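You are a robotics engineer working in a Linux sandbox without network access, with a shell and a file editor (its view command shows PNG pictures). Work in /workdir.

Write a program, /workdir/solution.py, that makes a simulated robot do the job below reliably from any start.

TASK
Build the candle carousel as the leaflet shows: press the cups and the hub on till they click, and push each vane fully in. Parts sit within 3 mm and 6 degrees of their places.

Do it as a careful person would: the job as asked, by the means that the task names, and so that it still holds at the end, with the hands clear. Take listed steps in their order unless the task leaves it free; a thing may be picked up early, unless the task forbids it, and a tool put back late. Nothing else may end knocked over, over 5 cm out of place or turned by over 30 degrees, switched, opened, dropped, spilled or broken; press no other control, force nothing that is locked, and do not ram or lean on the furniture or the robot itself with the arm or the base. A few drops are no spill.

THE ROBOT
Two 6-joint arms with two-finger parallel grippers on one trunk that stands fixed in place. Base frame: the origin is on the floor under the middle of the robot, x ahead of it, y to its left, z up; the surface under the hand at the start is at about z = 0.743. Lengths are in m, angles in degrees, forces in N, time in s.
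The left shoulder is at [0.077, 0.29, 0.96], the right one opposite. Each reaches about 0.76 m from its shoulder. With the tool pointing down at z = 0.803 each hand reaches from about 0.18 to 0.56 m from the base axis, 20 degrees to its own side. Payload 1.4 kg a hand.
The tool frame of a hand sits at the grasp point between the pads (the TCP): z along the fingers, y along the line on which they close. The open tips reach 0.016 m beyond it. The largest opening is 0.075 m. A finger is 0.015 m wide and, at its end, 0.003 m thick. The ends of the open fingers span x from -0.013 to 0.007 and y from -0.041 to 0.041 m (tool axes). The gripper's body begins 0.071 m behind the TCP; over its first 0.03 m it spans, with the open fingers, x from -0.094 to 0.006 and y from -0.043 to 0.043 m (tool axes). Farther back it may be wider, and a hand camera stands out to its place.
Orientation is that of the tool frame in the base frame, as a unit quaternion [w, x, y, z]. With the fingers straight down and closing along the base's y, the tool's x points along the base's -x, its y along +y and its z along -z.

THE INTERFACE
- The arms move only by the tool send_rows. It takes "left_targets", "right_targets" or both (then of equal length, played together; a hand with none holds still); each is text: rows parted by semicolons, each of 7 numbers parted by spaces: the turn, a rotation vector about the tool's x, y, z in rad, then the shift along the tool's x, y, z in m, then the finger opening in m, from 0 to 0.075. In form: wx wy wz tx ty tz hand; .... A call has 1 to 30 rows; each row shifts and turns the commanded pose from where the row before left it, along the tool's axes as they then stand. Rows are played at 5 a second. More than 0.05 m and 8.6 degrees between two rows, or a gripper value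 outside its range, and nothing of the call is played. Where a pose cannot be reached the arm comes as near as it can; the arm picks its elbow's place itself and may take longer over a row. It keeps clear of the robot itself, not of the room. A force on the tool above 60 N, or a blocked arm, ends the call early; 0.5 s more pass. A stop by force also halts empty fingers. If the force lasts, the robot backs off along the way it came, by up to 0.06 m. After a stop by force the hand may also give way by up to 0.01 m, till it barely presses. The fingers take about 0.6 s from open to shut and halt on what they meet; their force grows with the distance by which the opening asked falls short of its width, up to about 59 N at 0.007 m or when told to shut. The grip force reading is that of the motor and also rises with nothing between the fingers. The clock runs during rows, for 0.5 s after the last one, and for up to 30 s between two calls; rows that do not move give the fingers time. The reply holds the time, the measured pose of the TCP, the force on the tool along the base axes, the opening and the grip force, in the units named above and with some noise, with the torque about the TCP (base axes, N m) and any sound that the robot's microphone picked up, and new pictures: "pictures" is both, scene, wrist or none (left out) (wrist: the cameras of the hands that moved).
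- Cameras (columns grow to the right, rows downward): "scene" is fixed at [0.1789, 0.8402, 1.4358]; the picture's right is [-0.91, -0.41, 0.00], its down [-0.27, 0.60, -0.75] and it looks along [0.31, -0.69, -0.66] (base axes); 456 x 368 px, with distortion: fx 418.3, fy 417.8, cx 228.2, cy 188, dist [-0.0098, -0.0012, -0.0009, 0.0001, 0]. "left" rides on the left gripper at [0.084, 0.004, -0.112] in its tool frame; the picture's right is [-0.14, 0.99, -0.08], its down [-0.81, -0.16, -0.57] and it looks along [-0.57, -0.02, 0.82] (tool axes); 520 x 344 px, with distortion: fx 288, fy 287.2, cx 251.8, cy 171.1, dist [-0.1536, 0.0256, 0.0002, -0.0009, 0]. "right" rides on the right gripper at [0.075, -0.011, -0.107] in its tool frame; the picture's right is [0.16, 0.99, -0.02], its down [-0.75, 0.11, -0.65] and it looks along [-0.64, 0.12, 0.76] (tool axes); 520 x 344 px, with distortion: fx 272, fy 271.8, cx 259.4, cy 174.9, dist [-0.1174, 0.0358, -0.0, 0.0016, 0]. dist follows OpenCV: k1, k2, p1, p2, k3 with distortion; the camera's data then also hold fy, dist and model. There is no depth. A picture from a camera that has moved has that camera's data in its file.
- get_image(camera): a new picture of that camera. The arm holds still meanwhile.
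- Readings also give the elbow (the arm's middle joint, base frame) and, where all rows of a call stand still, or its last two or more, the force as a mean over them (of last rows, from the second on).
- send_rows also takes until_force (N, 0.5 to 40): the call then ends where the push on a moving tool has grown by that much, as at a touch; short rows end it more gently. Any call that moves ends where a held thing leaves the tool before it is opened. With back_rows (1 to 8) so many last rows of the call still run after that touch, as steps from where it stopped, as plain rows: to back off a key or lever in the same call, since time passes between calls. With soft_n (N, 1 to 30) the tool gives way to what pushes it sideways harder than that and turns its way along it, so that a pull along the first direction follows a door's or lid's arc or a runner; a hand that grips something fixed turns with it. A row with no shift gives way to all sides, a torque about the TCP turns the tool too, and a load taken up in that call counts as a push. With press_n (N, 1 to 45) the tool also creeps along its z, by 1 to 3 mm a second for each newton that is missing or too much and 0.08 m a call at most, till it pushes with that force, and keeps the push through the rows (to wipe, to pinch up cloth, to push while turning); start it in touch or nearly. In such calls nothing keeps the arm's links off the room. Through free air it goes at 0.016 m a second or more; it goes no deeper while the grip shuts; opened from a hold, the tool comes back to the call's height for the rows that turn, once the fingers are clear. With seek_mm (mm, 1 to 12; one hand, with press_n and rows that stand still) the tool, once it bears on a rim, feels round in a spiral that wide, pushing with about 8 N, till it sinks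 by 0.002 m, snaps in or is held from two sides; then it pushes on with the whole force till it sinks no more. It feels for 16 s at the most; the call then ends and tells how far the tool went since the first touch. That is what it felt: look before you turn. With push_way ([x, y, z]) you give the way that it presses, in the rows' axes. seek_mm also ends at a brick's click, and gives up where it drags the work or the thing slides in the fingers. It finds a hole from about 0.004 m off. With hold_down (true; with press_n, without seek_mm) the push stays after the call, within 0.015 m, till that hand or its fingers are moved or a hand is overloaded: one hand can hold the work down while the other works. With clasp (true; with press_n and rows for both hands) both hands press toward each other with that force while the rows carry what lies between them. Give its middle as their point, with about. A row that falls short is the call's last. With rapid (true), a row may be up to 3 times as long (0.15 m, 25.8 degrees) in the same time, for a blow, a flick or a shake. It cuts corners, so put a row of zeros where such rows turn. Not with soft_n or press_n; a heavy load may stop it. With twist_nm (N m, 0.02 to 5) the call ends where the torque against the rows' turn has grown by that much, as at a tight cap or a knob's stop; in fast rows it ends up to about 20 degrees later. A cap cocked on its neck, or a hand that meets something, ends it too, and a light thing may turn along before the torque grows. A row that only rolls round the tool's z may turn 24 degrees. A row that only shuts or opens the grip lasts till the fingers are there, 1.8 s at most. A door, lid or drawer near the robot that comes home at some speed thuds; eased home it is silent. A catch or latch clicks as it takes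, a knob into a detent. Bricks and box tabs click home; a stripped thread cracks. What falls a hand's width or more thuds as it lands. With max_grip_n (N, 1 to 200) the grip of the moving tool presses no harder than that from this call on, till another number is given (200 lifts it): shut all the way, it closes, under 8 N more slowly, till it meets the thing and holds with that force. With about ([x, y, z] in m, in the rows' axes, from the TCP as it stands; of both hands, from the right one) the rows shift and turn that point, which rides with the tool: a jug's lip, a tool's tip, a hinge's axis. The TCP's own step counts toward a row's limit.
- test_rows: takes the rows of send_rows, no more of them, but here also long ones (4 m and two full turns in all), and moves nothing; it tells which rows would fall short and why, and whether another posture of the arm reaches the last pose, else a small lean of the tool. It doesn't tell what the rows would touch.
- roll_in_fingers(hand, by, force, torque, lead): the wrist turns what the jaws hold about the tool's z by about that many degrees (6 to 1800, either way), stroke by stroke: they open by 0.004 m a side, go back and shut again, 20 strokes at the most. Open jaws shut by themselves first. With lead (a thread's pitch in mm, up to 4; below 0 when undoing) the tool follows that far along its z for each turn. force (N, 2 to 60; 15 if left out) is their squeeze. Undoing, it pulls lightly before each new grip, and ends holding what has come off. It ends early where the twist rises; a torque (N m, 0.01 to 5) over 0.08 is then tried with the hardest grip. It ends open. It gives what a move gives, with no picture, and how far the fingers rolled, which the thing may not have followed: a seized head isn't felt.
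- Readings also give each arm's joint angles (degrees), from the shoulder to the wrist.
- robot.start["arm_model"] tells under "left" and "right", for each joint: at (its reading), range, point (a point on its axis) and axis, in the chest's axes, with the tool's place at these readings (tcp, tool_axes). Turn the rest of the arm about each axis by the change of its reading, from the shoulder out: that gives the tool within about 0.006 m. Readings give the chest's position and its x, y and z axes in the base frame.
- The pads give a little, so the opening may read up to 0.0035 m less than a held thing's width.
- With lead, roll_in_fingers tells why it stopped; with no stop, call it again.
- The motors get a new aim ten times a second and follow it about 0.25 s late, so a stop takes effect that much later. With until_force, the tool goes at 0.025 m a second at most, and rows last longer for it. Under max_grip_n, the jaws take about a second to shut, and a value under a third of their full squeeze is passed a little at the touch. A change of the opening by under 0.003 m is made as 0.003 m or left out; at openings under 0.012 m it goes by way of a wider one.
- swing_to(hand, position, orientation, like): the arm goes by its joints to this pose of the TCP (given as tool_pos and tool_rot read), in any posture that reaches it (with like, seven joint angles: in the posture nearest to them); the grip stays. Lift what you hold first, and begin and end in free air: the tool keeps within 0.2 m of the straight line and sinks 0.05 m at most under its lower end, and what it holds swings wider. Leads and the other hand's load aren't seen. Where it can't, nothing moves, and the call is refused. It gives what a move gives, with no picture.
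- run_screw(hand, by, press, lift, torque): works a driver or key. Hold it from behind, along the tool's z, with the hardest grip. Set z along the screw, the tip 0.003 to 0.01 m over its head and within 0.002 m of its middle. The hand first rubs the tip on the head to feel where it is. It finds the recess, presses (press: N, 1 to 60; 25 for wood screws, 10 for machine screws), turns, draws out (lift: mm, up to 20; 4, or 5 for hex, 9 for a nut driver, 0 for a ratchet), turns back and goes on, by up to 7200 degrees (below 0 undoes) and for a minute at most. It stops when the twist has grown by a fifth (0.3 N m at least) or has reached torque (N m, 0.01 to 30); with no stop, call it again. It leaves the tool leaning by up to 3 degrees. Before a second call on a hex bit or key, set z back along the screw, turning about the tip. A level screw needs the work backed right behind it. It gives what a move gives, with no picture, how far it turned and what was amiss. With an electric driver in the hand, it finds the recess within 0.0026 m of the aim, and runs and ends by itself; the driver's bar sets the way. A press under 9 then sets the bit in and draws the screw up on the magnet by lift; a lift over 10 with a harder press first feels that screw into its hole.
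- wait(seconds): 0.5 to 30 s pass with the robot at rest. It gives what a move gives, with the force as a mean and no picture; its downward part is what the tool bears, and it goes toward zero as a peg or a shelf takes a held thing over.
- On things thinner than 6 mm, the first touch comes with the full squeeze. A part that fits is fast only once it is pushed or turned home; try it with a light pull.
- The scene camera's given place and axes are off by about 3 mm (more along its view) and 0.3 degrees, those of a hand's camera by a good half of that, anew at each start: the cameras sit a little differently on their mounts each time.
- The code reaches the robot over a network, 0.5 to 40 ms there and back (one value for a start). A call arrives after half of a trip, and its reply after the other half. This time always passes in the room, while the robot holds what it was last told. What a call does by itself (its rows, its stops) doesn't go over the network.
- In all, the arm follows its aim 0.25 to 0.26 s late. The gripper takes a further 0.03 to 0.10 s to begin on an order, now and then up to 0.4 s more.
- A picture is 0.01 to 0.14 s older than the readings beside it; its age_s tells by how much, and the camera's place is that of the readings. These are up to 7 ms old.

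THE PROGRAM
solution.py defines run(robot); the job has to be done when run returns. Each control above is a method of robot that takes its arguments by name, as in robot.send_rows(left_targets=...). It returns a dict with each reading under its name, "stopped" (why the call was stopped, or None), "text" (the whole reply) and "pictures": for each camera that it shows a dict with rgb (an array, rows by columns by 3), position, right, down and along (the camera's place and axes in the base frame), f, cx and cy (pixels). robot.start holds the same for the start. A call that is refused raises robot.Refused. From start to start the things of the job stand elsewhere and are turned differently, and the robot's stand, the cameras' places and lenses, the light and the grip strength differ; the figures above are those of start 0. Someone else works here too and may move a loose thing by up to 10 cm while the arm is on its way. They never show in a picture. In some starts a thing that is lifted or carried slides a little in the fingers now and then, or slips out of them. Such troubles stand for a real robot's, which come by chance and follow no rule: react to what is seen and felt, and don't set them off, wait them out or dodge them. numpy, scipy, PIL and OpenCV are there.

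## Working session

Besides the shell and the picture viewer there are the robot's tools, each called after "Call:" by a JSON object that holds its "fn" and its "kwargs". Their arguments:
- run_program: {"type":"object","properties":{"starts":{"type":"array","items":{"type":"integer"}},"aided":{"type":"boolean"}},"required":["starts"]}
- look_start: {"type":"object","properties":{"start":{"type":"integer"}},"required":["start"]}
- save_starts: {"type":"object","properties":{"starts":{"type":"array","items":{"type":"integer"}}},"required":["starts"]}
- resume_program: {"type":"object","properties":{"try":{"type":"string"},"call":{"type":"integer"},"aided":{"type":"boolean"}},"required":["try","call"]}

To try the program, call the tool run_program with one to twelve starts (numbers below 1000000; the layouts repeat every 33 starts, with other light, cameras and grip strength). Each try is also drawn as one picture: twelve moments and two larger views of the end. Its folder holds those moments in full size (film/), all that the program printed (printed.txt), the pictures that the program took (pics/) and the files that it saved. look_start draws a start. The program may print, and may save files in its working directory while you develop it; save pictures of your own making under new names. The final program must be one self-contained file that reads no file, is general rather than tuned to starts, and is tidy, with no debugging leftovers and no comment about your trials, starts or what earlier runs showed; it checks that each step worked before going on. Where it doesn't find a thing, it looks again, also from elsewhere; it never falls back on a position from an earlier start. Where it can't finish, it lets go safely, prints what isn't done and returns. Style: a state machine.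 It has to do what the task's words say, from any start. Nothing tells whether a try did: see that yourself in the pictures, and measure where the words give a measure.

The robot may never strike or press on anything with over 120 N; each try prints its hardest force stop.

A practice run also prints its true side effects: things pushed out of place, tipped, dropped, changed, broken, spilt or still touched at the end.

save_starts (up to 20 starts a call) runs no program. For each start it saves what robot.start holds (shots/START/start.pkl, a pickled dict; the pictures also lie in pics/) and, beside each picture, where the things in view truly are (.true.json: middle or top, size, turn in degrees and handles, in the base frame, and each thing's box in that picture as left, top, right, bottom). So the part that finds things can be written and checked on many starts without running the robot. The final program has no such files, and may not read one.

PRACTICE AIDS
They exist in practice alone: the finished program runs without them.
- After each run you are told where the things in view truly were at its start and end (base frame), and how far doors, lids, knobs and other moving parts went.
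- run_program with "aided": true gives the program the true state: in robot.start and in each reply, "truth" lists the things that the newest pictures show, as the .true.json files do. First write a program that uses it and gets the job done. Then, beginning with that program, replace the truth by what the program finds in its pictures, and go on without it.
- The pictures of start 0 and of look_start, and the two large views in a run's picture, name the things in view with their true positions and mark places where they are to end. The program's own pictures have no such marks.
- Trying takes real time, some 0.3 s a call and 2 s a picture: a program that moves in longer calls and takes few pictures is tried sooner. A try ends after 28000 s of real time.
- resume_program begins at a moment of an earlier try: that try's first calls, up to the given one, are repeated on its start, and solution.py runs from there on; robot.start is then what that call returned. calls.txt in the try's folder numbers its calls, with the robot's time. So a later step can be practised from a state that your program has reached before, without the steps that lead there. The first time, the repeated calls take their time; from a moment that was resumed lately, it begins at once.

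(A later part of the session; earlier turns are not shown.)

```bash
cd /workdir && cat src/e_plan.py; cat dev/lib.py dev/ed.py dev/x3.py; ls runs/048_start106 | head -50; ls dev; df -h /workdir | tail -1
```

```text
# ---------------------------------------------------------------------------
# Finding free ways for an arm.
# ---------------------------------------------------------------------------

BODY_SECTIONS = [((-1, -1), (0.125, 0.95)), ((-1, 0.74), (0.175, 0.86))]
ARM_GAP = 22 * MM
ROOMY = 25 * MM


class NoWay(Setback):
    """An arm found no free way, and has not moved."""


class Space:
    """The room that one arm has, with given finger width and load, among things and the other arm."""

    def __init__(self, arm, floor, cruise, parts, clutter, other_posture):
        self.arm, self.floor, self.cruise, self.parts = arm, floor, cruise, parts
        things = np.concatenate([clutter] + [part.skin() for part in parts])
        voxels = np.floor(things / (7 * MM)) @ (1, 1e3, 1e6)
        self.fine, self.coarse = (cKDTree(cloud, balanced_tree=False) for cloud in (things, things[np.unique(voxels, return_index=True)[1]]))
        centres, radii = arm.other.balls_at(other_posture)
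        self.other = [(cKDTree(centres[radii == radius]), radius + ARM_GAP) for radius in set(radii)]
        self.other_box = centres.min(0) - 0.13, centres.max(0) + 0.13
        self.load(max(arm.width, arm.opening), arm.held, arm.hold)

    def load(self, width, part=None, hold=None):
        self.links, self.centres, self.radii = self.arm.balls(width)
        if part:
            skin = carry(hold, SKINS[part.kind][::len(SKINS[part.kind]) // 250] * part.scale)
            self.links, self.radii = np.r_[self.links, [6] * len(skin)], np.r_[self.radii, [0] * len(skin)]
            self.centres = np.r_[self.centres, skin]
        return self

    def _spread(self, postures):
        """Where the balls are, and how far their centres are from the robot's trunk and the arm's own upper half."""
        links = self.arm.calibration.frames(postures)
        centres = np.empty((len(links), len(self.links), 3))
        for link in np.unique(self.links):
            mine = self.links == link
            centres[:, mine] = self.centres[mine] @ links[:, link, :3, :3].transpose(0, 2, 1) + links[:, None, link, :3, 3]
        upper = (centres - links[:, None, 1, :3, 3]) @ links[:, 1, :3, :3]
        upper[..., 2] -= np.clip(upper[..., 2], 0, LINKS[1, 2])
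        own = [length(upper) - 55 * MM] + [length(centres[..., ::2] - centres[..., ::2].clip(*box)) for box in BODY_SECTIONS]
        return centres, np.where(self.links == 6, np.min(own, 0), np.inf)

    def allows(self, aims):
        """Whether the motors may be aimed at these postures."""
        return joint_margin(aims).min() > 0 and (self._spread(aims)[1] > self.radii).all()

    def gaps(self, postures, enough=ROOMY):
        """How far the arm is from touching anything in each posture, as far as that is less than enough."""
        centres, own = self._spread(postures)
        gaps = np.minimum(centres[..., 2] - self.floor, own)
        thin, close = np.broadcast_to(self.radii < 5 * MM, gaps.shape), (centres == centres.clip(*self.other_box)).all(2)
        checks = [(self.fine, 0, thin, MM), (self.coarse, MM, ~thin, 0.04)] + [(*cloud, close, 0.04) for cloud in self.other]
        for tree, extra, chosen, largest in checks:
            if chosen.any():
                gaps[chosen] = np.minimum(gaps[chosen], tree.query(centres[chosen], distance_upper_bound=enough + extra + largest)[0] - extra)
        return np.minimum((gaps - self.radii).min(1), enough)

    def gap(self, *poses, enough=ROOMY):
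        postures, margins = self.arm.calibration.posture(np.array(poses))
        return self.gaps(postures, enough).min() if margins.min() > 2 * DEG else -1.0

    def hidden(self, points, tool):
        """The share of the points that parts hide from the hand's camera."""
        return np.any([part.hides(points, carry(tool, self.arm.lens)) for part in self.parts], 0).mean()

    def lowness(self, postures):
        """How far the hand or its load is below the height at which it should travel."""
        tools, mine = self.arm.calibration.frames(postures)[:, 6, 2], self.links == 6
        return np.maximum(self.cruise - tools[:, 3] - (tools[:, :3] @ self.centres[mine].T - self.radii[mine]).min(1), 0)

    def above(self, tool, height):
        """A pose of the tool that is up to this much higher, with a free straight way to it."""
        inward, need = unit((shoulder(self.arm.side) - tool[:3, 3]) * (1, 1, 0)), min(self.gap(tool) - MM, 5 * MM)
        for share, back in itertools.product((1, 0.6, 0.3), (0, 0.4, 0.8)):
            higher = nudged(tool, share * height * (EZ + back * inward))
            if self.arm.reaches(higher) and self.gap(*line(tool, higher, 0.012)[1:]) > need:
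                return higher
        return tool

    def route(self, start, goal):
        """Postures, one a row, that lead from start to goal; near both, the way may be as narrow and low as it is there."""
        def distance(a, b):
            return length((a - b) * (0.45, 0.45, 0.35, 0.22, 0.17, 0.12))

        def steps(a, b, stride):
            return np.linspace(a, b, int(distance(a, b) / stride) + 2)[1:]

        def free(a, b):
            postures = steps(a, b, 0.015)
            away = np.c_[distance(postures, start), distance(postures, goal)]
            need = np.minimum((end_gaps + 0.12 * care * away).min(1), ROOMY * care) - 2 * MM
            batches = np.array_split(random.permutation(len(postures)), len(postures) // 8 + 1)
            return ((self.lowness(postures) < np.maximum(end_lows - (care - 0.6) * away, 0).max(1) + 0.02).all()
                    and all((self.gaps(postures[batch]) > need[batch]).all() for batch in batches))

        end_gaps, end_lows, care = self.gaps([start, goal]), self.lowness([start, goal]), 1.0
        random = np.random.default_rng(0)
        trees, way = [[[start]], [[goal]]], [start, goal] if free(start, goal) else None
        for n in range(0 if way else 1500):
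            care = max(1 - n / 1000, 0.35)
            mine, theirs = trees[n % 2], trees[1 - n % 2]
            lure = start + (goal - start) * random.random()
            lure[1:3] += ((-10 * DEG, 0) - lure[1:3]) * random.random()
            lure = np.clip(lure + random.normal(0, min(5 + n / 10, 30) * DEG, 6), JOINT_LOW + 8 * DEG, JOINT_HIGH - 8 * DEG)
            branch = mine[distance(np.array([branch[-1] for branch in mine]), lure).argmin()]
            via = steps(branch[-1], lure, random.uniform(0.03, 0.2))[0]
            if abs(via[1:4].sum() - 60 * DEG) < 90 * DEG and via[2] > -60 * DEG and free(branch[-1], via):
                mine.append(branch + [via])
                rest = theirs[distance(np.array([branch[-1] for branch in theirs]), via).argmin()]
                if free(via, rest[-1]):
                    way = (mine[-1] + rest[::-1])[::-1 if n % 2 else 1]
                    break
        if way is None:
            raise NoWay(f"no free way for the {self.arm.side} arm")
        for i in range(len(way) - 2, 0, -1):
            if free(way[i - 1], way[i + 1]):
                del way[i]
        return np.concatenate([steps(a, b, 0.03) for a, b in zip(way, way[1:])])
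import glob, pickle, sys, time, json
for f in sorted(glob.glob('/workdir/src/*.py')): exec(compile(open(f).read(), f, 'exec'))
from mont import mont
np.set_printoptions(precision=2, suppress=True, linewidth=200)
class FakeArm: pass
def read_tool(r, side):
    q = r[side + '_tool_rot']; return pose(r[side + '_tool_pos'], Rotation.from_quat(q[1:] + q[:1]).as_rotvec())
def old_views(run, cals, tags=('cal',)):
    V = []; prev = {s: np.zeros(6) for s in SIDES}
    for tag, side, cp, cR, r in pickle.load(open(f'/workdir/runs/{run}/log.pkl', 'rb')):
        if side is None or side + '_tool_pos' not in r: continue
        a = FakeArm(); a.read_tool = read_tool(r, side); a.angles = posture_for(side, a.read_tool)[0]; a.play = np.clip((a.angles - prev[side]) / 0.005, -1, 1); prev[side] = a.angles
        if tag in tags and r['pictures']:
            a.width = r[side + '_gripper_width']; a.calibration = cals[side]
            v = View(r['pictures'][side], a); v.truth = r.get('truth'); v.side = side; V.append(v)
    return V
def truth(s): return json.load(open(f'/workdir/shots/{s}/pics/000_scene.true.json'))['things']
def plane_image(v, origin, right, up, x0, x1, y0, y1, res, grid=None):
    X, Y = np.meshgrid(np.arange(x0, x1, res), np.arange(y1, y0, -res))
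    uv = v.project(origin + X[..., None] * right + Y[..., None] * up).astype(np.float32)
    im = cv2.remap(v.rgb, uv, None, cv2.INTER_CUBIC)[..., ::-1].copy()
    if grid:
        for x in np.arange(np.ceil(x0 / grid), x1 / grid):
            for y in np.arange(np.ceil(y0 / grid), y1 / grid):
                cv2.circle(im, (int(round((x * grid - x0) / res)), int(round((y1 - y * grid) / res))), 2 if x == 0 or y == 0 else 1, (255, 255, 0) if (x % 2 == 0 and y % 2 == 0) else (255, 0, 0), -1)
    return im
def overlay(v, parts, others=(), crop=None, zoom=3, size=None):
    im = cv2.resize(v.rgb[..., ::-1], None, fx=zoom, fy=zoom, interpolation=cv2.INTER_CUBIC); allp = []
    for p in parts:
        px = outline_of(p, v, [*parts, *others])[1]; allp.append(px)
        for q in (px + 0.5) * zoom - 0.5: cv2.circle(im, tuple(np.round(q * 16).astype(int)), 14, (255, 255, 0), -1, cv2.LINE_AA, 4)
    if crop and len(allp[0]):
        a = np.maximum(allp[0].min(0) - crop, 0).astype(int) * zoom; b = (allp[0].max(0) + crop).astype(int) * zoom; im = im[a[1]:b[1], a[0]:b[0]]
    if size: s = min(size[0] / im.shape[1], size[1] / im.shape[0]); im = cv2.resize(im, None, fx=s, fy=s, interpolation=cv2.INTER_AREA if s < 1 else cv2.INTER_CUBIC)
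    return im[::-1, ::-1].copy()
def load_cals(s):
    cal = pickle.load(open('/workdir/tmp/cal2.pkl', 'rb')); cals = {k: Calibration(k) for k in SIDES}
    for k in SIDES: cals[k].adopt(cal[s][k])
    return cals
def load(run):
    D = pickle.load(open(f'/workdir/runs/{run}/dev.pkl', 'rb')); cals = {k: Calibration(k) for k in SIDES}
    for k in SIDES: cals[k].adopt(D['cals'][k])
    class Lazy(dict):
        def __len__(s): return len(D['views'])
        def __missing__(s, i):
            v = View.__new__(View); v.__dict__.update(D['views'][i]); v.calibration = cals[v.side]
            v.colour = np.sqrt(cv2.GaussianBlur(v.rgb.astype(np.float32) ** 2, (0, 0), 0.7)); v.locate(); v.free = v._beside_hand(); s[i] = v; return v
    D['calibrations'] = cals
    return Lazy(), D
class FakeRobot:
    class Refused(Exception): pass
    def __init__(self, s):
        self.start = pickle.load(open(f'/workdir/shots/{s}/start.pkl', 'rb')); self.T = {k: read_tool(self.start, k) for k in SIDES}; self.w = {k: .075 for k in SIDES}; self.rows = 0
    def reply(self):
        r = dict(self.start)
        for k, T in self.T.items():
            x, y, z, w = Rotation.from_matrix(T[:3, :3]).as_quat(); r[k + '_tool_pos'] = list(T[:3, 3]); r[k + '_tool_rot'] = [w, x, y, z]; r[k + '_gripper_width'] = self.w[k]
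        return r
    def swing_to(self, **k): return self.reply()
    def send_rows(self, **a):
        for k in SIDES:
            for row in a.get(k + '_targets', '').split(';'):
                if row: v = np.array(row.split(), float); self.T[k] = self.T[k] @ pose(v[3:6], v[:3]); self.w[k] = v[6]; self.rows += 1
        return self.reply()
def fake_bench(s):
    S = pickle.load(open(f'/workdir/tmp/scene{s}.pkl', 'rb')); B = Bench(FakeRobot(s))
    for A in B.arms: A.calibration.adopt(S['cals'][A.side])
    B.parts = [Part(*p) for p in S['parts']]; B.foot = B.parts[0]; B.unseen_height = 0; B.table = B.parts[0].place[2]; B.scale = B.parts[0].scale
    for A in B.arms: B.rest(A)
    return B
def scene(run):
    s = int(run.split('start')[1]); V, D = load(run); S = pickle.load(open(f'/workdir/tmp/scene{s}.pkl', 'rb'))
    for k in SIDES: D['calibrations'][k].adopt(S['cals'][k])
    return [V[i] for i in range(min(len(V), 28))], [Part(*p) for p in S['parts']], S
class Run:
    """Views of a run made with dev/hook.py: R[i] is a View with .parts as believed before it was taken."""
    def __init__(s, run):
        s.dir = f'/workdir/runs/{run}'; s.meta = []; f = open(s.dir + '/views.pkl', 'rb')
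        while True:
            try: s.meta.append(pickle.load(f))
            except EOFError: break
        s.files = sorted(glob.glob(s.dir + '/pics/*.png'), key=lambda p: int(p.split('/')[-1].split('_')[0]))
        st = sorted(glob.glob(s.dir + '/state_*.pkl'), key=lambda p: int(p.split('_')[-1][:-4])); s.S = pickle.load(open(st[0], 'rb')) if st else None
        s.cals = {k: Calibration(k) for k in SIDES}
        if st:
            for k in SIDES: s.cals[k].adopt(s.S['cals'][k])
        s.cache = {}
    def __len__(s): return len(s.meta)
    def __getitem__(s, i):
        if isinstance(i, slice): return [s[k] for k in range(*i.indices(len(s)))]
        if i not in s.cache:
            v = View.__new__(View); v.__dict__.update(s.meta[i]); v.calibration = s.cals[v.side]
            v.rgb = cv2.imdecode(v.png, 1) if hasattr(v, 'png') else cv2.imread(s.files[i + len(s.files) - len(s.meta)])[..., ::-1].copy()
            v.colour = np.sqrt(cv2.GaussianBlur(v.rgb.astype(np.float32) ** 2, (0, 0), 0.7))
            if i < 28: v.locate()
            v.free = v._beside_hand(); s.cache[i] = v
        return s.cache[i]
    def parts(s, i): return parts_of(s.meta[i]['parts'])
def parts_of(snap):
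    P = [Part(*p[:3]) for p in snap]
    for p, q in zip(P, snap):
        if q[3]: p.seat = P[q[3][0]].seats[q[3][1]]; p.seat.part = p
    return P
class OtherHand:
    def __init__(s, views): s.views = views
    def hides(s, points, eye):
        v = min(s.views, key=lambda v: length(v.eye - eye)); return hand_hides(*v.other, points, eye)
def crop(v, P, half, parts=(), others=(), size=380, camera=None):
    if camera is not None: v = copy.copy(v); v.camera = camera
    c = v.project(P); h = half * MM / length(v.eye - P) * v.focal[0]; z = size / 2 / h
    im = cv2.warpAffine(v.rgb[..., ::-1], np.array([[z, 0, size / 2 - z * c[0]], [0, z, size / 2 - z * c[1]]]), (size, size), flags=cv2.INTER_CUBIC)
    for p in parts:
        for q in (outline_of(p, v, [*parts, *others], 2)[1] - c) * z + size / 2: cv2.circle(im, tuple(np.round(q * 16).astype(int)), 14, (255, 255, 0), -1, cv2.LINE_AA, 4)
    return im[::-1, ::-1].copy()
def fit_views(*a, **k):
    """fit, also giving the views with their adjusted cameras"""
    made = []; old = copy.copy
    def spy(x): y = old(x); made.append(y); return y
    copy.copy = spy
    try: return fit(*a, **k), made
    finally: copy.copy = old
def sub(f,a,b):
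    f='/workdir/src/'+[n for n in __import__('os').listdir('/workdir/src') if n.startswith(f+'_')][0]
    s=open(f).read(); assert s.count(a)==1,(f,a,s.count(a)); open(f,'w').write(s.replace(a,b))
def cut(f,a,b,new):
    """replace from the start of a up to (not including) b; b=None: to the end"""
    f='/workdir/src/'+[n for n in __import__('os').listdir('/workdir/src') if n.startswith(f+'_')][0]
    s=open(f).read(); assert s.count(a)==1,(f,a,s.count(a)); i=s.index(a); j=len(s) if b is None else s.index(b,i+1); open(f,'w').write(s[:i]+new+s[j:])

def run(robot):
    b = NOW['B'] = Builder(robot); B = b.bench; b.survey(); B.check = lambda: None; rnd = np.random.default_rng(int(B.foot.place[0] * 1e6))
    b.planner.site = B.foot.place[:2]; pickle.dump(dict(parts=snapshot(B), cals={a.side: a.calibration.values for a in B.arms}, site=b.planner.site, **{k: getattr(B, k) for k in ('clutter', 'table', 'scale', 'borders', 'rails')}), open('state_0.pkl', 'wb'))
    P = B.loose('cup') + B.loose('candle')[:3] + B.loose('fir', 'hub') + sorted(B.loose('vane'), key=lambda v: v.place[0])[:2]
    for part in [P[i] for i in rnd.permutation(len(P))] + B.loose('spindle'):
        A = None
        try:
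            job = cheapest((g.cost, Job('carry', A, part, g, None)) for A in B.arms for g in b.planner.pickings(A, part))
            if not job: continue
            A = job.arm; b.job, b.arm, b.part, b.seat = job, A, part, None; b.approach(); b.grasp(); b.lift()
            z = {'cup': .06, 'candle': .08, 'fir': .09, 'hub': .2, 'vane': .2, 'spindle': .11}[part.kind]
            at = B.foot.place + unit((shoulder(A.side) - B.foot.place) * (1, 1, 0)) * rnd.uniform(0.06, 0.1) + z * EZ
            seat = Seat(part.kind, None, nudged(part.pose, at - part.place)); cost, _, spin = seating(B.space(A), seat, [job.grip._replace(tool=inverse(A.hold))])
            if cost < NEVER:
                way = B.space(A).route(A.posture, A.calibration.posture(seat.pose @ spin @ inverse(A.hold))[0]); n = len(way) if rnd.random() < 0.4 else rnd.integers(1, len(way) + 1)
                A.follow(way[:n])
            place = np.array([*part.middle()[:2], B.table]); say('DROP', part.kind, part.middle() * 1000, 'first view', NOW['views']); A.held = None; A.fingers(A.width + 8 * MM); A.stay(10); B.parts.remove(part)
            B.unseen_height = 0.07; views = []
            for arm in sorted(B.arms, key=lambda arm: length(place - shoulder(arm.side))):
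                B.rest(arm.other); arm.spread()
                for _ in range(3): views += B.look_at(arm, place, views, 0.3, 60 * DEG)
        except Setback as e:
            say(e)
            if A: A.relax(); A.held = None; A.fingers(0.06); b.withdraw(A)
        B.unseen_height = 0.0
calls.txt
dev.txt
film
film.png
pics
printed.txt
solution.py
state_1028.pkl
state_1108.pkl
state_1130.pkl
state_1189.pkl
state_119.pkl
state_1211.pkl
state_1231.pkl
state_1302.pkl
state_1323.pkl
state_1421.pkl
state_1426.pkl
state_1445.pkl
state_145.pkl
state_1465.pkl
state_1487.pkl
state_1557.pkl
state_1576.pkl
state_1595.pkl
state_1614.pkl
state_1636.pkl
state_1736.pkl
state_1742.pkl
state_1748.pkl
state_1754.pkl
state_1760.pkl
state_1769.pkl
state_1791.pkl
state_1797.pkl
state_1803.pkl
state_1809.pkl
state_1815.pkl
state_1821.pkl
state_1840.pkl
state_1846.pkl
state_1852.pkl
state_1857.pkl
state_1863.pkl
state_1868.pkl
state_1888.pkl
state_1894.pkl
state_1900.pkl
state_1905.pkl
state_1911.pkl
_e.py
_q.py
arm0.py
ba0.py
ba1.py
base.py
c1.py
c2.py
c3.py
c4.py
cal_save.py
calu.py
d1.py
d2.py
d3.py
design.py
drops.py
e1.py
e10.py
e11.py
e12.py
e13.py
e14.py
e15.py
e16.py
e17.py
e18.py
e19.py
e2.py
e3.py
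e4.py
e5.py
e6.py
e7.py
e8.py
e9.py
ed.py
ff.py
hook.py
k1.py
k2.py
kin0.py
lay.py
lib.py
m1.py
m2.py
m3.py
m4.py
m5.py
m6.py
m7.py
m8.py
mont.py
mr.py
n1.py
p1.py
p2.py
p3.py
p4.py
pf.py
pk.py
pl.py
pp.py
pv.py
q.py
q2.py
r1.py
r2.py
r3.py
reach.py
shape.py
show.py
sr.py
sv.py
t1.py
t2.py
t3.py
t4.py
tv.py
v1.py
vw.py
x.py
x1.py
x2.py
x3.py
xlib.py
zoom.py
/dev/vda        252G  5.3G   76G   7% /
```

```bash
cd /workdir && cat dev/pp.py; python dev/pp.py cup runs/048_start* | cut -c1-260
```

```text
import sys,re,glob
# press summary: pp.py KIND RUNS...
for run in sys.argv[2:]:
    cur=None
    for l in open(run+'/dev.txt'):
        if 'JOB' in l: w=l.split('JOB')[1].split(); kind=w[2]; side=w[1][0]; pitch=w[-3]
        if 'seen rel' in l: seen=l.split('rel')[1].strip()
        if l.startswith('  insert ') and kind==sys.argv[1]: cur=[run[-8:].split('t')[-1],side,pitch,l.split()[2],re.sub(' +',' ',l.split('rel')[1].split(']')[0])+']']; last={}
        elif cur and 'push' in l: w=l.split(); last[w[1]]=w[4]
        elif cur and 'heard' in l: last['snap']=''
        elif cur and (l.startswith('  press') or l.startswith('## Setb')): print(*cur,*['%s:%s'%x for x in last.items()],re.sub(' +',' ',l.split('rel')[-1].split(']')[0])[:60].strip()); cur=None
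100 r 21 c195  [0.1 0.6 5.2] 5:3.6 12:-1.6 snap: [-0.3 0.9 -0.8
100 r 21 c250  [-0.1 -0.3 7. ] 5:5.4 12:-0.2 snap: [-0.5 0.5 1.
100 r 21 c312  [0.4 0.4 7.4] 5:5.3 snap: 12:1.0 [ 0.6 -0.3 2.3
100 r 29 c380  [-0.3 0.9 7. ] 5:4.0 snap: 12:-1.5 [-0.4 0.9 0.4
101 r 21 c188  [ 0.6 -0.2 6.2] 5:5.6 12:2.4 snap: 20:-1.9 [-0. 0.1 0.3
101 r 29 c282  [-0.4 -0.7 6.1] 5:5.2 12:-0.8 snap: [-0.1 -1. 0.9
101 r 13 c393  [1. 1.3 8.9] 5:4.7 12:-2.3 snap: [-0.1 0.4 0.2
101 r 21 c465  [1.8 1. 8. ] 5:6.8 12:5.3 20:3.4 28:0.0 35:-6.8 42:-8.4 44:-8.6 48:-9.3 45:-9.2 54:-9.1 [-2.6 3.2 4.8
101 r 21 c538  [ 1.3 -0.3 7. ] 5:6.1 12:4.3 20:1.9 28:-1.2 35:-8.1 42:-9.8 ## Setback in 'press': stopped in row 3 (right hand): the fo
101 r 21 c614  [-0.1 -0.1 2.2] 5:-3.7 12:-4.9 20:-7.1 28:-10.1 35:-16.4 42:-18.1 46:-18.9 48:-19.4 54:-19.3 [-0.1 -4.1 -3.1
101 r 13 c869  [0.9 0.7 5.7] 5:3.3 12:-2.9 snap: [ 0.9 1.8 -0.
102 r 21 c126  [ 0.8 -0.7 7.4] 5:7.3 12:5.3 20:3.1 28:0.5 35:-7.9 snap: [-0.2 -1.3 -1.1
102 r 21 c203  [0.4 0. 8. ] 5:7.2 12:4.6 20:2.1 28:-1.4 35:-12.3 snap: [-1.8 0.8 -2.4
102 r 21 c286  [1.5 1.3 7.5] 5:7.5 12:6.9 20:6.1 28:2.7 35:-2.0 42:-2.5 ## Setback in 'press': stopped in row 10 (right hand): the a
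102 r 21 c341  [-0. -0.6 8.7] 5:6.4 12:4.0 20:1.7 28:-5.5 snap: 35:-11.6 [-1.1 -1.1 -1.8
102 l 37 c406  [ 0.2 -0.5 8.5] 5:7.1 12:4.2 20:0.1 28:-8.5 35:-15.4 snap: [ 0.4 0.2 -0.4
103 l 29 c239  [ 0.3 -0.1 8.3] 5:7.0 12:3.7 snap: 20:-1.5 [-0.2 -0.9 0.5
103 r 21 c292  [ 0.5 -0.3 8.9] 5:8.1 12:5.8 20:2.4 28:-1.4 35:-7.5 snap: 42:-12.2 [-0.5 0.8 0.2
103 r 21 c359  [-0.4 1.2 8. ] 5:6.2 12:2.6 20:-0.3 28:-8.3 snap: [-0.9 1.5 -1.4
103 r 21 c417  [0.7 0. 8.9] 5:6.7 12:2.2 20:-1.5 snap: 28:-11.2 [ 0.3 0. -2.4
104 l 29 c243  [ 0.7 -0.6 7.5] 5:6.3 12:3.8 20:0.9 28:-2.6 35:-11.1 snap: [ 0. 1.6 -0.9
104 l 29 c309  [0.8 0.1 7.4] 5:6.3 12:4.0 20:0.6 28:-6.2 snap: [ 0.6 1.6 -0.1
104 r 13 c374  [ 1.3 1. 10.5] 5:5.3 12:2.8 20:-0.8 snap: 28:-7.1 [-0.8 0.8 0.1
104 l 37 c437  [0.9 0.8 5.9] 5:4.0 12:0.5 20:-1.9 28:-7.5 35:-17.2 snap: [ 1.5 1.6 -1.7
105 r 21 c213  [0.9 0.2 7.4] 5:5.2 12:1.5 20:-2.7 snap: 28:-8.8 [0.6 0.3 0.1
105 r 21 c276  [0.3 0. 5.9] 5:5.0 12:2.0 20:-4.5 snap: [-0.2 0.6 0.8
105 r 29 c335  [0.4 0.4 5.5] 5:5.1 12:2.7 20:-0.2 28:-6.0 snap: [ 0.3 -0.6 0.2
105 l 21 c408  [ 0.4 -0.8 9.7] 5:8.8 12:7.3 20:5.7 28:2.5 35:-6.9 42:-13.7 45:-14.2 48:-14.4 54:-14.3 [ 3.3 -4.1 0.6
106 l 21 c185  [ 1.2 -0.3 8.9] 5:8.4 12:7.8 20:6.9 28:1.2 35:0.9 42:0.4 ## Setback in 'press': stopped in row 3 (left hand): the arm
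106 l 21 c246  [ 0.9 -0.8 7.1] 5:5.8 12:4.4 20:3.1 28:-0.1 35:-8.8 snap: [ 0.8 0.7 -1.6
106 r 21 c339  [0.2 0.2 8. ] 5:7.2 12:5.1 20:3.2 28:-1.6 35:-10.8 snap: [-0.2 0.2 0.2
106 r 13 c401  [0. 0.3 6.9] 5:6.2 12:4.6 20:3.6 28:0.9 35:-7.0 snap: [-1.3 0.8 -0.8
106 r 25 c453  [-0.3 -0.9 10.6] 5:9.9 12:8.6 20:7.5 28:6.4 35:5.2 42:1.2 48:-0.1 ## Setback in 'press': stopped in row 3 (right hand): the ar
106 r 25 c497  [ 0.3 1. 10. ] 5:8.4 12:6.1 20:3.5 28:-1.7 snap: [0.4 2.1 3.2
99 l 21 c154  [0. 0.2 6.8] 5:5.5 12:2.7 snap: 20:-1.8 [-0.2 0.5 -0.2
99 r 21 c213  [ 0. -0.1 7.4] 5:5.9 12:3.6 snap: 20:-1.2 [0. 0.1 0.9
99 r 13 c268  [-0.6 -0.5 7.1] 5:6.1 12:3.1 snap: 20:-1.2 [-1.1 0.3 0.4
99 l 52 c329  [-0.3 -0.4 7.4] 5:5.2 12:2.1 20:-1.6 snap: 28:-8.0 [-0.3 -0.7 0.2
```

```bash
cd /workdir && cat dev/x1.py dev/tv.py; grep -n "c1736" runs/048_start106/dev.txt; awk '/c1728|c1736/{f=1} f' runs/048_start106/dev.txt | grep -v "fit " | head -70 | cut -c1-200
```

```text
def peek(A, tag):
    say('   ..', tag, A.force); all = {}
    for cam in ('scene', 'right', 'left'):
        T = A.robot.get_image(camera=cam).get('truth'); T = T.get('things') if isinstance(T, dict) else T
        all.update({(t['name'], round(t['yaw'] / 3)): t for t in T or [] if not any(k[0] == t['name'] and abs(k[1] - t['yaw'] / 3) < 3 for k in all)})
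        if sum('vane' in k[0] for k in all) >= 6: break
    vanes(list(all.values()))
def one(b, vane, A, over=4, dwell=0):
    B = b.bench; prods = prods_of(vane); space = B.space(A, [vane]).load(0)
    cost, n = easiest(space, vane.pose @ [p.tool for p in prods], [p.cost for p in prods], 0 * EZ)
    say('PROD', A.side, heading(vane.seat.outward) / DEG, cost)
    if cost >= NEVER: return
    b.job = Job('prod', A, vane, prods[n], None); b.arm, b.part = A, vane; b.approach(); start = A.tool; out = vane.seat.outward
    stroke = carry(vane.seat.pose, 0.1 * vane.scale * EX) - vane.point(0.1 * EX); say('   stroke', stroke @ out * 1000, stroke[2] * 1000); peek(A, 'before')
    touch = nudged(start, -RUN_UP * out); A.glide(touch, 3 * MM); peek(A, 'touch')
    goal = nudged(touch, stroke - over * MM * out); A.glide(goal, 1.5 * MM); peek(A, 'pushed %s' % ((A.tool - goal)[:3, 3] @ np.array([out, EZ]).T * 1000))
    if dwell: A.stay(25); peek(A, 'dwelt')
    A.glide(nudged(goal, 0.015 * out), 2 * MM); peek(A, 'back'); A.stay(20); peek(A, 'waited'); vane.pose = vane.seat.pose; b.withdraw(A)
def near(b, A):
    hub = b.bench.all('hub')[0]
    return sorted(b.bench.all('vane'), key=lambda v: -v.seat.outward @ unit(shoulder(A.side) - hub.place))
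def run(robot):
    b = resume(robot, '045_start71/' + 'state_518.pkl'); B = b.bench; B.check = lambda: None; L, R = B.arms; hub = B.all('hub')[0]
    b.audit()
    one(b, near(b, L)[0], L, dwell=1); one(b, near(b, L)[1], L); B.rest(L); one(b, near(b, R)[0], R, dwell=1); one(b, near(b, R)[1], R, 2)
    rest = B.rest
    for k in range(6):
      try:
        B.rest = rest; B.rest(L)
        job = cheapest((c, j) for c, j in b.planner.spin(hub, 60 * DEG) if j.arm is R); b.job, b.arm, b.part, b.seat = job, R, hub, None
        b.approach(); peek(R, 'free'); b.grasp(); peek(R, 'gripped'); b.slide(); peek(R, 'turned'); R.held = None
        if k == 0: R.stay(30); R.stay(30); peek(R, 'held 12 s')
        B.rest = lambda arm: None
        try: one(b, near(b, L)[0], L, dwell=k == 0)
        except Setback as e: say(e)
        b.job, b.arm, b.part = job, R, hub; b.let_go(R); peek(R, 'released'); b.review()
      except Setback as e: say(e)
    B.rest = rest; b.audit()
import sys,re
for run in sys.argv[1:]:
    print('==',run); last=None; acc=[]
    for l in open(f'/workdir/runs/{run}/dev.txt'):
        if 'true vanes' in l:
            cur=re.sub(r' t\d+','',l.split('vanes')[1]).replace('hub','h').strip()
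            if cur!=last: print(' '.join(acc[-7:]),'=>',cur); acc=[]
            last=cur
        elif 'JOB' in l: w=l.split('JOB')[1].split(); acc.append('|'+w[0]+':'+w[2])
        elif l.strip() in ('grasped','turned') or l.startswith('## S'): acc.append(l.strip()[:50])
        elif re.match(r'  [a-z]',l) and l.split()[0] not in ('approach','grasp','lift','review','inspect','slide','rake'): acc.append(l.split()[0])
1294:  audit t2307 c1736 [ 9.9  2.4 12.3  8.5  2.4  6.3][-163. -103.   17.  -43.  137.   77.]
1295:choose t2307 c1736 JOB prod left vane [334.5 -55.3 947.3] -> [230.9 -84.2 937. ] pitch 20 cost 0.0
  audit t2307 c1736 [ 9.9  2.4 12.3  8.5  2.4  6.3][-163. -103.   17.  -43.  137.   77.]
choose t2307 c1736 JOB prod left vane [334.5 -55.3 947.3] -> [230.9 -84.2 937. ] pitch 20 cost 0.0
  prod t2333 c1742 
choose t2333 c1742 JOB prod right vane [354.7 -64.6 947.3] -> [ 329.  -169.1  943.9] pitch 13 cost 0.0
  prod t2350 c1748 
choose t2350 c1748 JOB prod left vane [345.5 -36.3 947.4] -> [267.5  37.7 942.2] pitch 13 cost 0.0
  prod t2367 c1754 
choose t2367 c1754 JOB prod right vane [374.3 -64.3 949. ] -> [ 453.2 -139.2  943. ] pitch 15 cost 0.0
  prod t2386 c1760 
choose t2386 c1760 JOB prod left vane [362.6 -27.4 947.9] -> [384.2  77.9 941.4] pitch 20 cost 0.2
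  prod t2405 c1769 
choose t2405 c1769 JOB prod left vane [383.9 -40.6 947.2] -> [484.8  -3.7 937.7] pitch 47 cost 1.0
  prod t2420 c1778 
      true vanes t2425  -169:7.8 -109:0.6 -49:5.5 11:3.2 71:1.9 131:4.5
      true vanes t2428  -169:7.8 -109:0.6 -49:5.5 11:3.2 71:1.9 131:4.5
      true vanes t2440  -169:7.8 -109:0.6 -49:5.5 11:3.2 71:1.9 131:4.5
      true vanes t2445  -169:7.8 -109:0.6 -49:5.5 11:3.2 71:1.9 131:4.5
      turn spindle -6.2
      turn hub -5.7
  audit t2445 c1791 [9.6 2.  8.3 5.8 7.4 3.4][-168.7 -108.7   11.3  -48.7  131.3   71.3]
choose t2445 c1791 JOB prod left vane [334.5 -53.  947.5] -> [228.6 -71.4 937.3] pitch 20 cost 0.0
  prod t2470 c1797 
choose t2470 c1797 JOB prod right vane [353.1 -64.  947.9] -> [ 317.4 -165.4  944.1] pitch 13 cost 0.0
  prod t2487 c1803 
choose t2487 c1803 JOB prod left vane [343.9 -31.4 947.5] -> [273.6  49.9 939.5] pitch 13 cost 0.0
  prod t2505 c1809 
choose t2505 c1809 JOB prod right vane [370.9 -64.3 949.3] -> [ 442.1 -146.6  944.6] pitch 15 cost 0.0
  prod t2522 c1815 
choose t2522 c1815 JOB prod left vane [364.3 -31.1 948.1] -> [396.2  71.6 943.6] pitch 20 cost 0.2
  prod t2539 c1821 
choose t2539 c1821 JOB prod left vane [380.7 -43.7 947.5] -> [486.3 -17.4 941.7] pitch 45 cost 1.0
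  prod t2553 c1827 
      true vanes t2557  -176:7.7 -116:0.0 -56:4.7 4:9.2 64:2.8 124:5.3
      true vanes t2562  -176:7.7 -116:0.0 -56:4.7 4:9.2 64:2.8 124:5.3
      true vanes t2573  -176:7.7 -116:0.0 -56:4.7 4:9.2 64:2.8 124:5.3
      true vanes t2578  -176:7.7 -116:0.0 -56:4.7 4:9.2 64:2.8 124:5.3
      turn spindle -7.9
      turn hub -7.0
  audit t2578 c1840 [ 9.1  2.2 10.3  6.1  6.9  3.8][-175.7 -115.7    4.3  -55.7  124.3   64.3]
choose t2578 c1840 JOB prod left vane [334.6 -50.5 948. ] -> [227.2 -55.8 937.2] pitch 20 cost 0.0
  prod t2602 c1846 
choose t2602 c1846 JOB prod right vane [350.7 -63.6 947.8] -> [ 303.4 -160.2  943.6] pitch 13 cost 0.0
  prod t2619 c1852 
choose t2619 c1852 JOB prod right vane [370.6 -65.3 947.7] -> [ 428.3 -156.   943.2] pitch 20 cost 0.0
  prod t2632 c1857 
choose t2632 c1857 JOB prod left vane [346.4 -30.5 947.4] -> [286.4  58.7 939.8] pitch 13 cost 0.0
  prod t2650 c1863 
choose t2650 c1863 JOB prod left vane [366.  -31.8 948.3] -> [410.6  66.  943.7] pitch 20 cost 0.2
  prod t2663 c1868 
choose t2663 c1868 JOB prod right vane [383.3 -47.6 946.9] -> [491.9 -44.9 939.3] pitch 60 cost 0.7
  prod t2682 c1874 
      true vanes t2693  -122:0.7 -63:5.3 -2:0.9 57:1.9 118:4.2 177:7.9
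      true vanes t2697  -122:0.7 -63:5.3 -2:0.9 57:1.9 118:4.2 177:7.9
      true vanes t2708  -122:0.7 -63:5.3 -2:0.9 57:1.9 118:4.2 177:7.9
      true vanes t2713  -122:0.7 -63:5.3 -2:0.9 57:1.9 118:4.2 177:7.9
      turn spindle -6.9
      turn hub -7.2
  audit t2713 c1888 [8.9 2.1 2.4 6.9 6.  3.7][ 177.3 -122.7   -2.7  -62.7  117.3   57.3]
choose t2713 c1888 JOB prod left vane [334.6 -47.4 947.8] -> [227.4 -39.8 937.5] pitch 20 cost 0.0
  prod t2737 c1894 
choose t2737 c1894 JOB prod right vane [368.8 -67.3 947.9] -> [ 415.1 -164.3  942.7] pitch 20 cost 0.0
  prod t2756 c1900 
choose t2756 c1900 JOB prod right vane [349.3 -62.7 947.8] -> [ 290.2 -152.5  943.7] pitch 13 cost 0.0
  prod t2767 c1905 
choose t2767 c1905 JOB prod left vane [348.7 -30.1 947.6] -> [300.   65.7 940.7] pitch 20 cost 0.0
  prod t2784 c1911 
choose t2784 c1911 JOB prod left vane [368.3 -33.1 948.1] -> [424.   58.8 943.9] pitch 20 cost 0.2
  prod t2796 c1916 
choose t2796 c1916 JOB prod right vane [375.2 -49.9 947.9] -> [483.5 -59.5 945.4] pitch 45 cost 0.3
  prod t2814 c1922 
```

```bash
cd /workdir && sed -n 1730,1745p runs/048_start106/calls.txt | cut -c1-200; cat src/f_find.py
```

```text
1730 2296.6 s send_rows
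1731 2301.2 s send_rows
1732 2301.9 s send_rows
1733 2301.9 s get_image
1734 2306.5 s send_rows
1735 2307.2 s send_rows
1736 2307.2 s get_image
1737 2316.7 s send_rows
1738 2322.7 s send_rows
1739 2324.0 s send_rows
1740 2328.4 s send_rows
1741 2330.5 s send_rows
1742 2332.6 s send_rows
1743 2338.8 s send_rows
1744 2341.6 s send_rows
1745 2342.9 s send_rows


# ---------------------------------------------------------------------------
# Finding parts: pictures are laid onto levels above the table, where only
# the colours and edges that truly lie at that height agree between them.
# ---------------------------------------------------------------------------

CELL = 2 * MM
RAIL_HEIGHT = 14 * MM
RAILS = np.array([23, 83]) * MM


class Overview:
    def __init__(self, views, low=(0.14, -0.66), high=(0.86, 0.74)):
        self.views, self.low = views, np.array(low)
        self.coarse = np.ceil((np.array(high) - low) / (4 * CELL)).astype(int)
        self.levels = {}

    def level(self, height):
        """Edges (their direction doubled, as complex numbers) at a height, and how red, green and brassy it is there."""
        if height not in self.levels:
            cells = (np.moveaxis(np.indices(self.coarse), 0, -1) * 4 + 1.5) * CELL + self.low
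            points = np.dstack([cells, np.full(self.coarse, height)])
            sums, total = 0, 0.3
            for view in self.views:
                near = np.minimum(0.4 / length(points - view.eye), 1) ** 3 * unit(view.eye - points)[..., 2]
                sight = cv2.resize(np.dstack([view.project(points), near]).astype(np.float32), None, fx=4, fy=4)
                colour = sample(view.colour, sight[..., :2])
                weight = sight[..., 2] * (sample(view.free, sight[..., :2]) > 7)
                down, across = np.gradient(colour, axis=(0, 1))
                edges = ((down + 1j * across) ** 2).sum(2)
                sums = sums + weight * np.array([edges / (abs(edges) + 60), np.clip(redness(colour) / 0.15 - 2.2, 0, 1),
                                                 np.clip(greenness(colour) / 0.1 - 0.5, 0, 1), np.clip(yellowness(colour) / 0.12 - 1, 0, 1)])
                total = total + weight
            self.levels[height] = sums / total
        return self.levels[height][0], *self.levels[height][1:].real

    def outline_votes(self, corners, height, blur=0.6):
        """How well a flat outline lies on edges, for each place of its origin."""
        half = int(length(corners).max() / CELL + 3 * blur) + 2
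        kernel = np.zeros((2 * half + 1,) * 2, complex)
        for a, b in zip(corners, np.roll(corners, -1, 0)):
            cells = np.round(half - np.linspace(a, b, 100)[:, :2] / CELL).astype(int)
            np.add.at(kernel, tuple(cells.T), -np.exp(-2j * heading(b - a)) * length(b - a))
        kernel = ndimage.gaussian_filter(kernel / abs(kernel).sum(), blur)
        return signal.fftconvolve(self.level(height)[0], kernel, "same").real

    def guesses(self, kind, floor, scale, lying=False):
        """Places at which a part of this kind may stand or lie at this height, the likeliest first."""
        def circle(radius, height, blur=0.6):
            return self.outline_votes(turned((radius, 0)) * MM * scale, floor + height * MM * scale, blur)

        def colour(channel, *heights):
            votes = [ndimage.gaussian_filter(self.level(floor + height * MM * scale)[channel], 2.5) for height in heights]
            return np.min(votes, 0)

        yaws = None
        if kind == "vane":
            outline = np.array([(x, y, 0) for x, y in (TAB + BLADE)[::2] + (TAB + BLADE)[::-2]]) * MM * scale
            turns = np.arange(0, 360, 5) * DEG
            votes = np.array([self.outline_votes(carry(turn(EZ, a), outline), floor + 4 * MM, 0.9) for a in turns], np.float32)
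            votes, yaws, floor = votes.max(0), turns[votes.argmax(0)], floor + 2 * MM
        elif lying:
            votes = {"cup": lambda: circle(16, 14, 1.2) * colour(3, 14) * 1.5,
                     "candle": lambda: ndimage.gaussian_filter(colour(1, 9), 7) * 2,
                     "fir": lambda: ndimage.gaussian_filter(colour(2, 12), 4),
                     "hub": lambda: colour(1, 36)}[kind]()
        else:
            votes = {"foot": lambda: np.max([circle(radius, 14, 1.5) for radius in range(102, 124, 3)], 0),
                     "cup": lambda: (circle(18, 14) + circle(10, 28)) * colour(3, 14) / 2,
                     "spindle": lambda: circle(62, 8),
                     "candle": lambda: colour(1, 14, 28, 42),
                     "fir": lambda: colour(2, 28, 42),
                     "hub": lambda: colour(1, 42) - 0.5 * colour(1, 8)}[kind]()
        peaks = np.argwhere((votes == ndimage.maximum_filter(votes, 15)) & (votes > 0.08))
        return [pose([*(self.low + peak * CELL), floor], EZ * (0 if yaws is None else yaws[tuple(peak)]))
                for peak in peaks[np.argsort(-votes[tuple(peaks.T)])]]


def find_turn(part, views, others=()):
    """Turn the foot, spindle or hub about its axis so that its studs, pegs or faces lie as the pictures show."""
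    if part.kind == "hub":
        tries = [Part("hub", part.pose @ turn(EZ, a * DEG), part.scale) for a in (0, 15, 30, -15)]
        scores = [fit({hub: freedoms((2, 2, 1), (0, 0, 5))}, views, others)[0] for hub in tries]
        part.pose = tries[np.argmax(scores)].pose
    elif part.kind in ("foot", "spindle"):
        pins = (STUDS if part.kind == "foot" else PEGS) + (0, 0, 4)
        turns = np.arange(-180 / len(pins), 180 / len(pins)) * DEG
        points = part.point([carry(turn(EZ, a), pins * MM) for a in turns]).reshape(-1, 3)
        votes = np.zeros(len(turns))
        for view in views:
            pixels = view.project(points)
            seen = sample(view.free, pixels) > 5
            for other in others:
                seen &= ~other.hides(points, view.eye)
            brass = np.where(seen, yellowness(sample(view.colour, pixels)), 1.0).reshape(len(turns), -1).T.ravel()
            brass = ndimage.white_tophat(brass, 15 if part.kind == "foot" else 25, mode="wrap")
            votes += (np.minimum(brass, 0.2).reshape(len(pins), -1).T * seen.reshape(len(turns), -1)).sum(1)
        part.pose = part.pose @ turn(EZ, turns[ndimage.gaussian_filter1d(votes, 1.5, mode="wrap").argmax()])


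def likeness(kind, at, scale, views, others=()):
    """How well the pictures show a part of this kind in about this pose, from 0 to 1."""
    return fit({Part(kind, at, scale): freedoms((1, 1, 1), (1, 1, 1))}, views, others)[0]


def turn_by_rider(part, seat, views, others):
    """Turn the part so that the seat comes under the rider that shows best on its circle. Tells whether one showed."""
    radius = length((seat.pose[:3, 3] - part.place)[:2])
    circle = part.pose @ turn(EZ, np.arange(0, 2 * np.pi, 12 * MM / radius)) @ inverse(part.pose) @ seat.pose
    riders = [Part(seat.kind, at, part.scale) for at in circle]
    scores = [fit({rider: freedoms((1, 4, 1), axes=rider.pose[:3, :3])}, views, others)[0] for rider in riders]
    if max(scores) > 0.42:
        angle = heading(riders[np.argmax(scores)].place - part.place) - heading(seat.pose[:3, 3] - part.place)
        part.pose = part.pose @ turn(EZ, wrap(angle, 2 * np.pi / FITTINGS[seat.kind].count))
    return max(scores) > 0.42


def follow_turn(part, views, others):
    """Find the turn of a part that carries others; their places tell its like sides apart."""
    others = [other for other in others if other not in part.family()]
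    seats = [seat for seat in part.seats if len(FITTINGS[seat.kind].places) > 1]
    taken = np.array([seat.part is not None for seat in seats])
    if part.kind == "hub" or not taken.any() or not turn_by_rider(part, seats[0], views, [part, *others]):
        find_turn(part, views, others)
    if 0 < taken.sum() < len(seats):
        shown = np.array([likeness(seat.kind, seat.pose, part.scale, views, [part, *others]) for seat in seats])
        merits = [np.roll(taken, k) @ np.maximum(shown, 0.3) + 0.15 * (k == 0) for k in range(len(seats))]
        part.pose = part.pose @ turn(EZ, np.argmax(merits) * 2 * np.pi / len(seats))


def nearest_views(views, place, count=7):
    seeing = [view for view in views if sample(view.free, view.project(place + ring([0, 2, 4], 0.01))).max() > 8]
    return sorted(seeing, key=lambda view: length(view.eye - place))[:count]


def overlap(part, others):
    tree = cKDTree(part.skin()[::5, :2])
    return any((tree.query(other.skin()[::9, :2], distance_upper_bound=3 * MM)[0] < 1).mean() > 0.3
               or (cKDTree(other.skin()[::3, :2]).query(part.middle()[:2])[0] < 4 * MM) for other in others)


def find_standing(kind, count, overview, floor, scale, known):
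    """Up to count parts of a kind that stand at this height, apart from the known things."""
    found = []
    doubt = freedoms((6, 6, 7), growth=0.04) if scale is None else freedoms((2, 2, 1.5), (0, 0, 2 * (kind == "vane")))
    guesses = (Part(kind, at, scale or 1.0) for at in overview.guesses(kind, floor, scale or 1.0))
    for part in itertools.islice((part for part in guesses if not overlap(part, known)), count + 4):
        views = nearest_views(overview.views, part.middle())
        if kind != "hub":
            fit({part: doubt}, views, known)
        find_turn(part, views, known)
        found.append((fit({part: freedoms((1, 1, 1), (0, 0, 2), 0.01 * (scale is None))}, views, known)[0], part))
    chosen = []
    for score, part in sorted(found, key=lambda pair: -pair[0]):
        if score > 0.42 and len(chosen) < count and not overlap(part, chosen):
            chosen.append(part)
    return chosen


def find_strayed(kind, overview, floor, scale, known, seats):
    """Where a part may have come to rest, in any of its ways, on the table, on other things or in a seat; the likeliest first."""
    def apart(part, others):
        return all(length((other.middle() - part.middle())[:2]) > 16 * MM for other in others if other.kind == kind)

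    def score(part, count, *doubts):
        views = nearest_views(overview.views, part.middle(), count)
        shares = [fit({part: freedoms([doubt] * 3, [2 * doubt] * 3)}, views, known)[0] for doubt in doubts]
        return shares[-1] * (len(views) > 1 and apart(part, known))

    tries = [Part(kind, nudged(seat.pose, out * seat.outward), scale) for seat in seats for out in (0, 10 * MM)]
    for height, tilt in itertools.product(floor + np.array([0, 16, 32]) * MM, RESTING_TILTS[kind]):
        rest = resting_pose(kind, tilt * DEG, scale) if tilt else np.eye(4)
        places = (at for at in overview.guesses(kind, height, scale, tilt > 0) if apart(Part(kind, at @ rest, scale), known))
        yaws = np.arange(0, 360, 30) if tilt % 180 else (0, 20, 40) if kind == "hub" else (0,)
        tries += [Part(kind, at @ turn(EZ, yaw * DEG) @ rest, scale) for at in itertools.islice(places, 4) for yaw in yaws]
    tries.sort(key=lambda part: -score(part, 3, 4))
    found = []
    for share, part in sorted(((score(part, 6, 3, 1), part) for part in tries[:10]), key=lambda pair: -pair[0]):
        if share > 0.42 and apart(part, found):
            if tilt_of(part.pose) < 6 * DEG:
                part.pose = pose(part.middle(), EZ * heading(part.pose[:3, 0])) @ pose(-SKINS[kind].mean(0) * scale)
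            found.append(part)
    return found


def follow_creep(vane, views, others):
    """Find how far a fitted vane has crept out of its slot; it droops the more, the farther. Tells how well it shows."""
    seat, across = vane.seat, np.cross(EZ, vane.seat.outward)
    tries = [Part("vane", nudged(seat.pose, out * MM * seat.outward, across / (23 - out)), vane.scale) for out in (0, 4, 8, 12)]
    others = [other for other in others if other is not vane]
    shares = [fit({trial: freedoms((2.5, 1, 1), (2, 2, 2), axes=seat.pose[:3, :3])}, views, others)[0] for trial in tries]
    vane.pose = tries[np.argmax(shares)].pose
    return max(shares)
```

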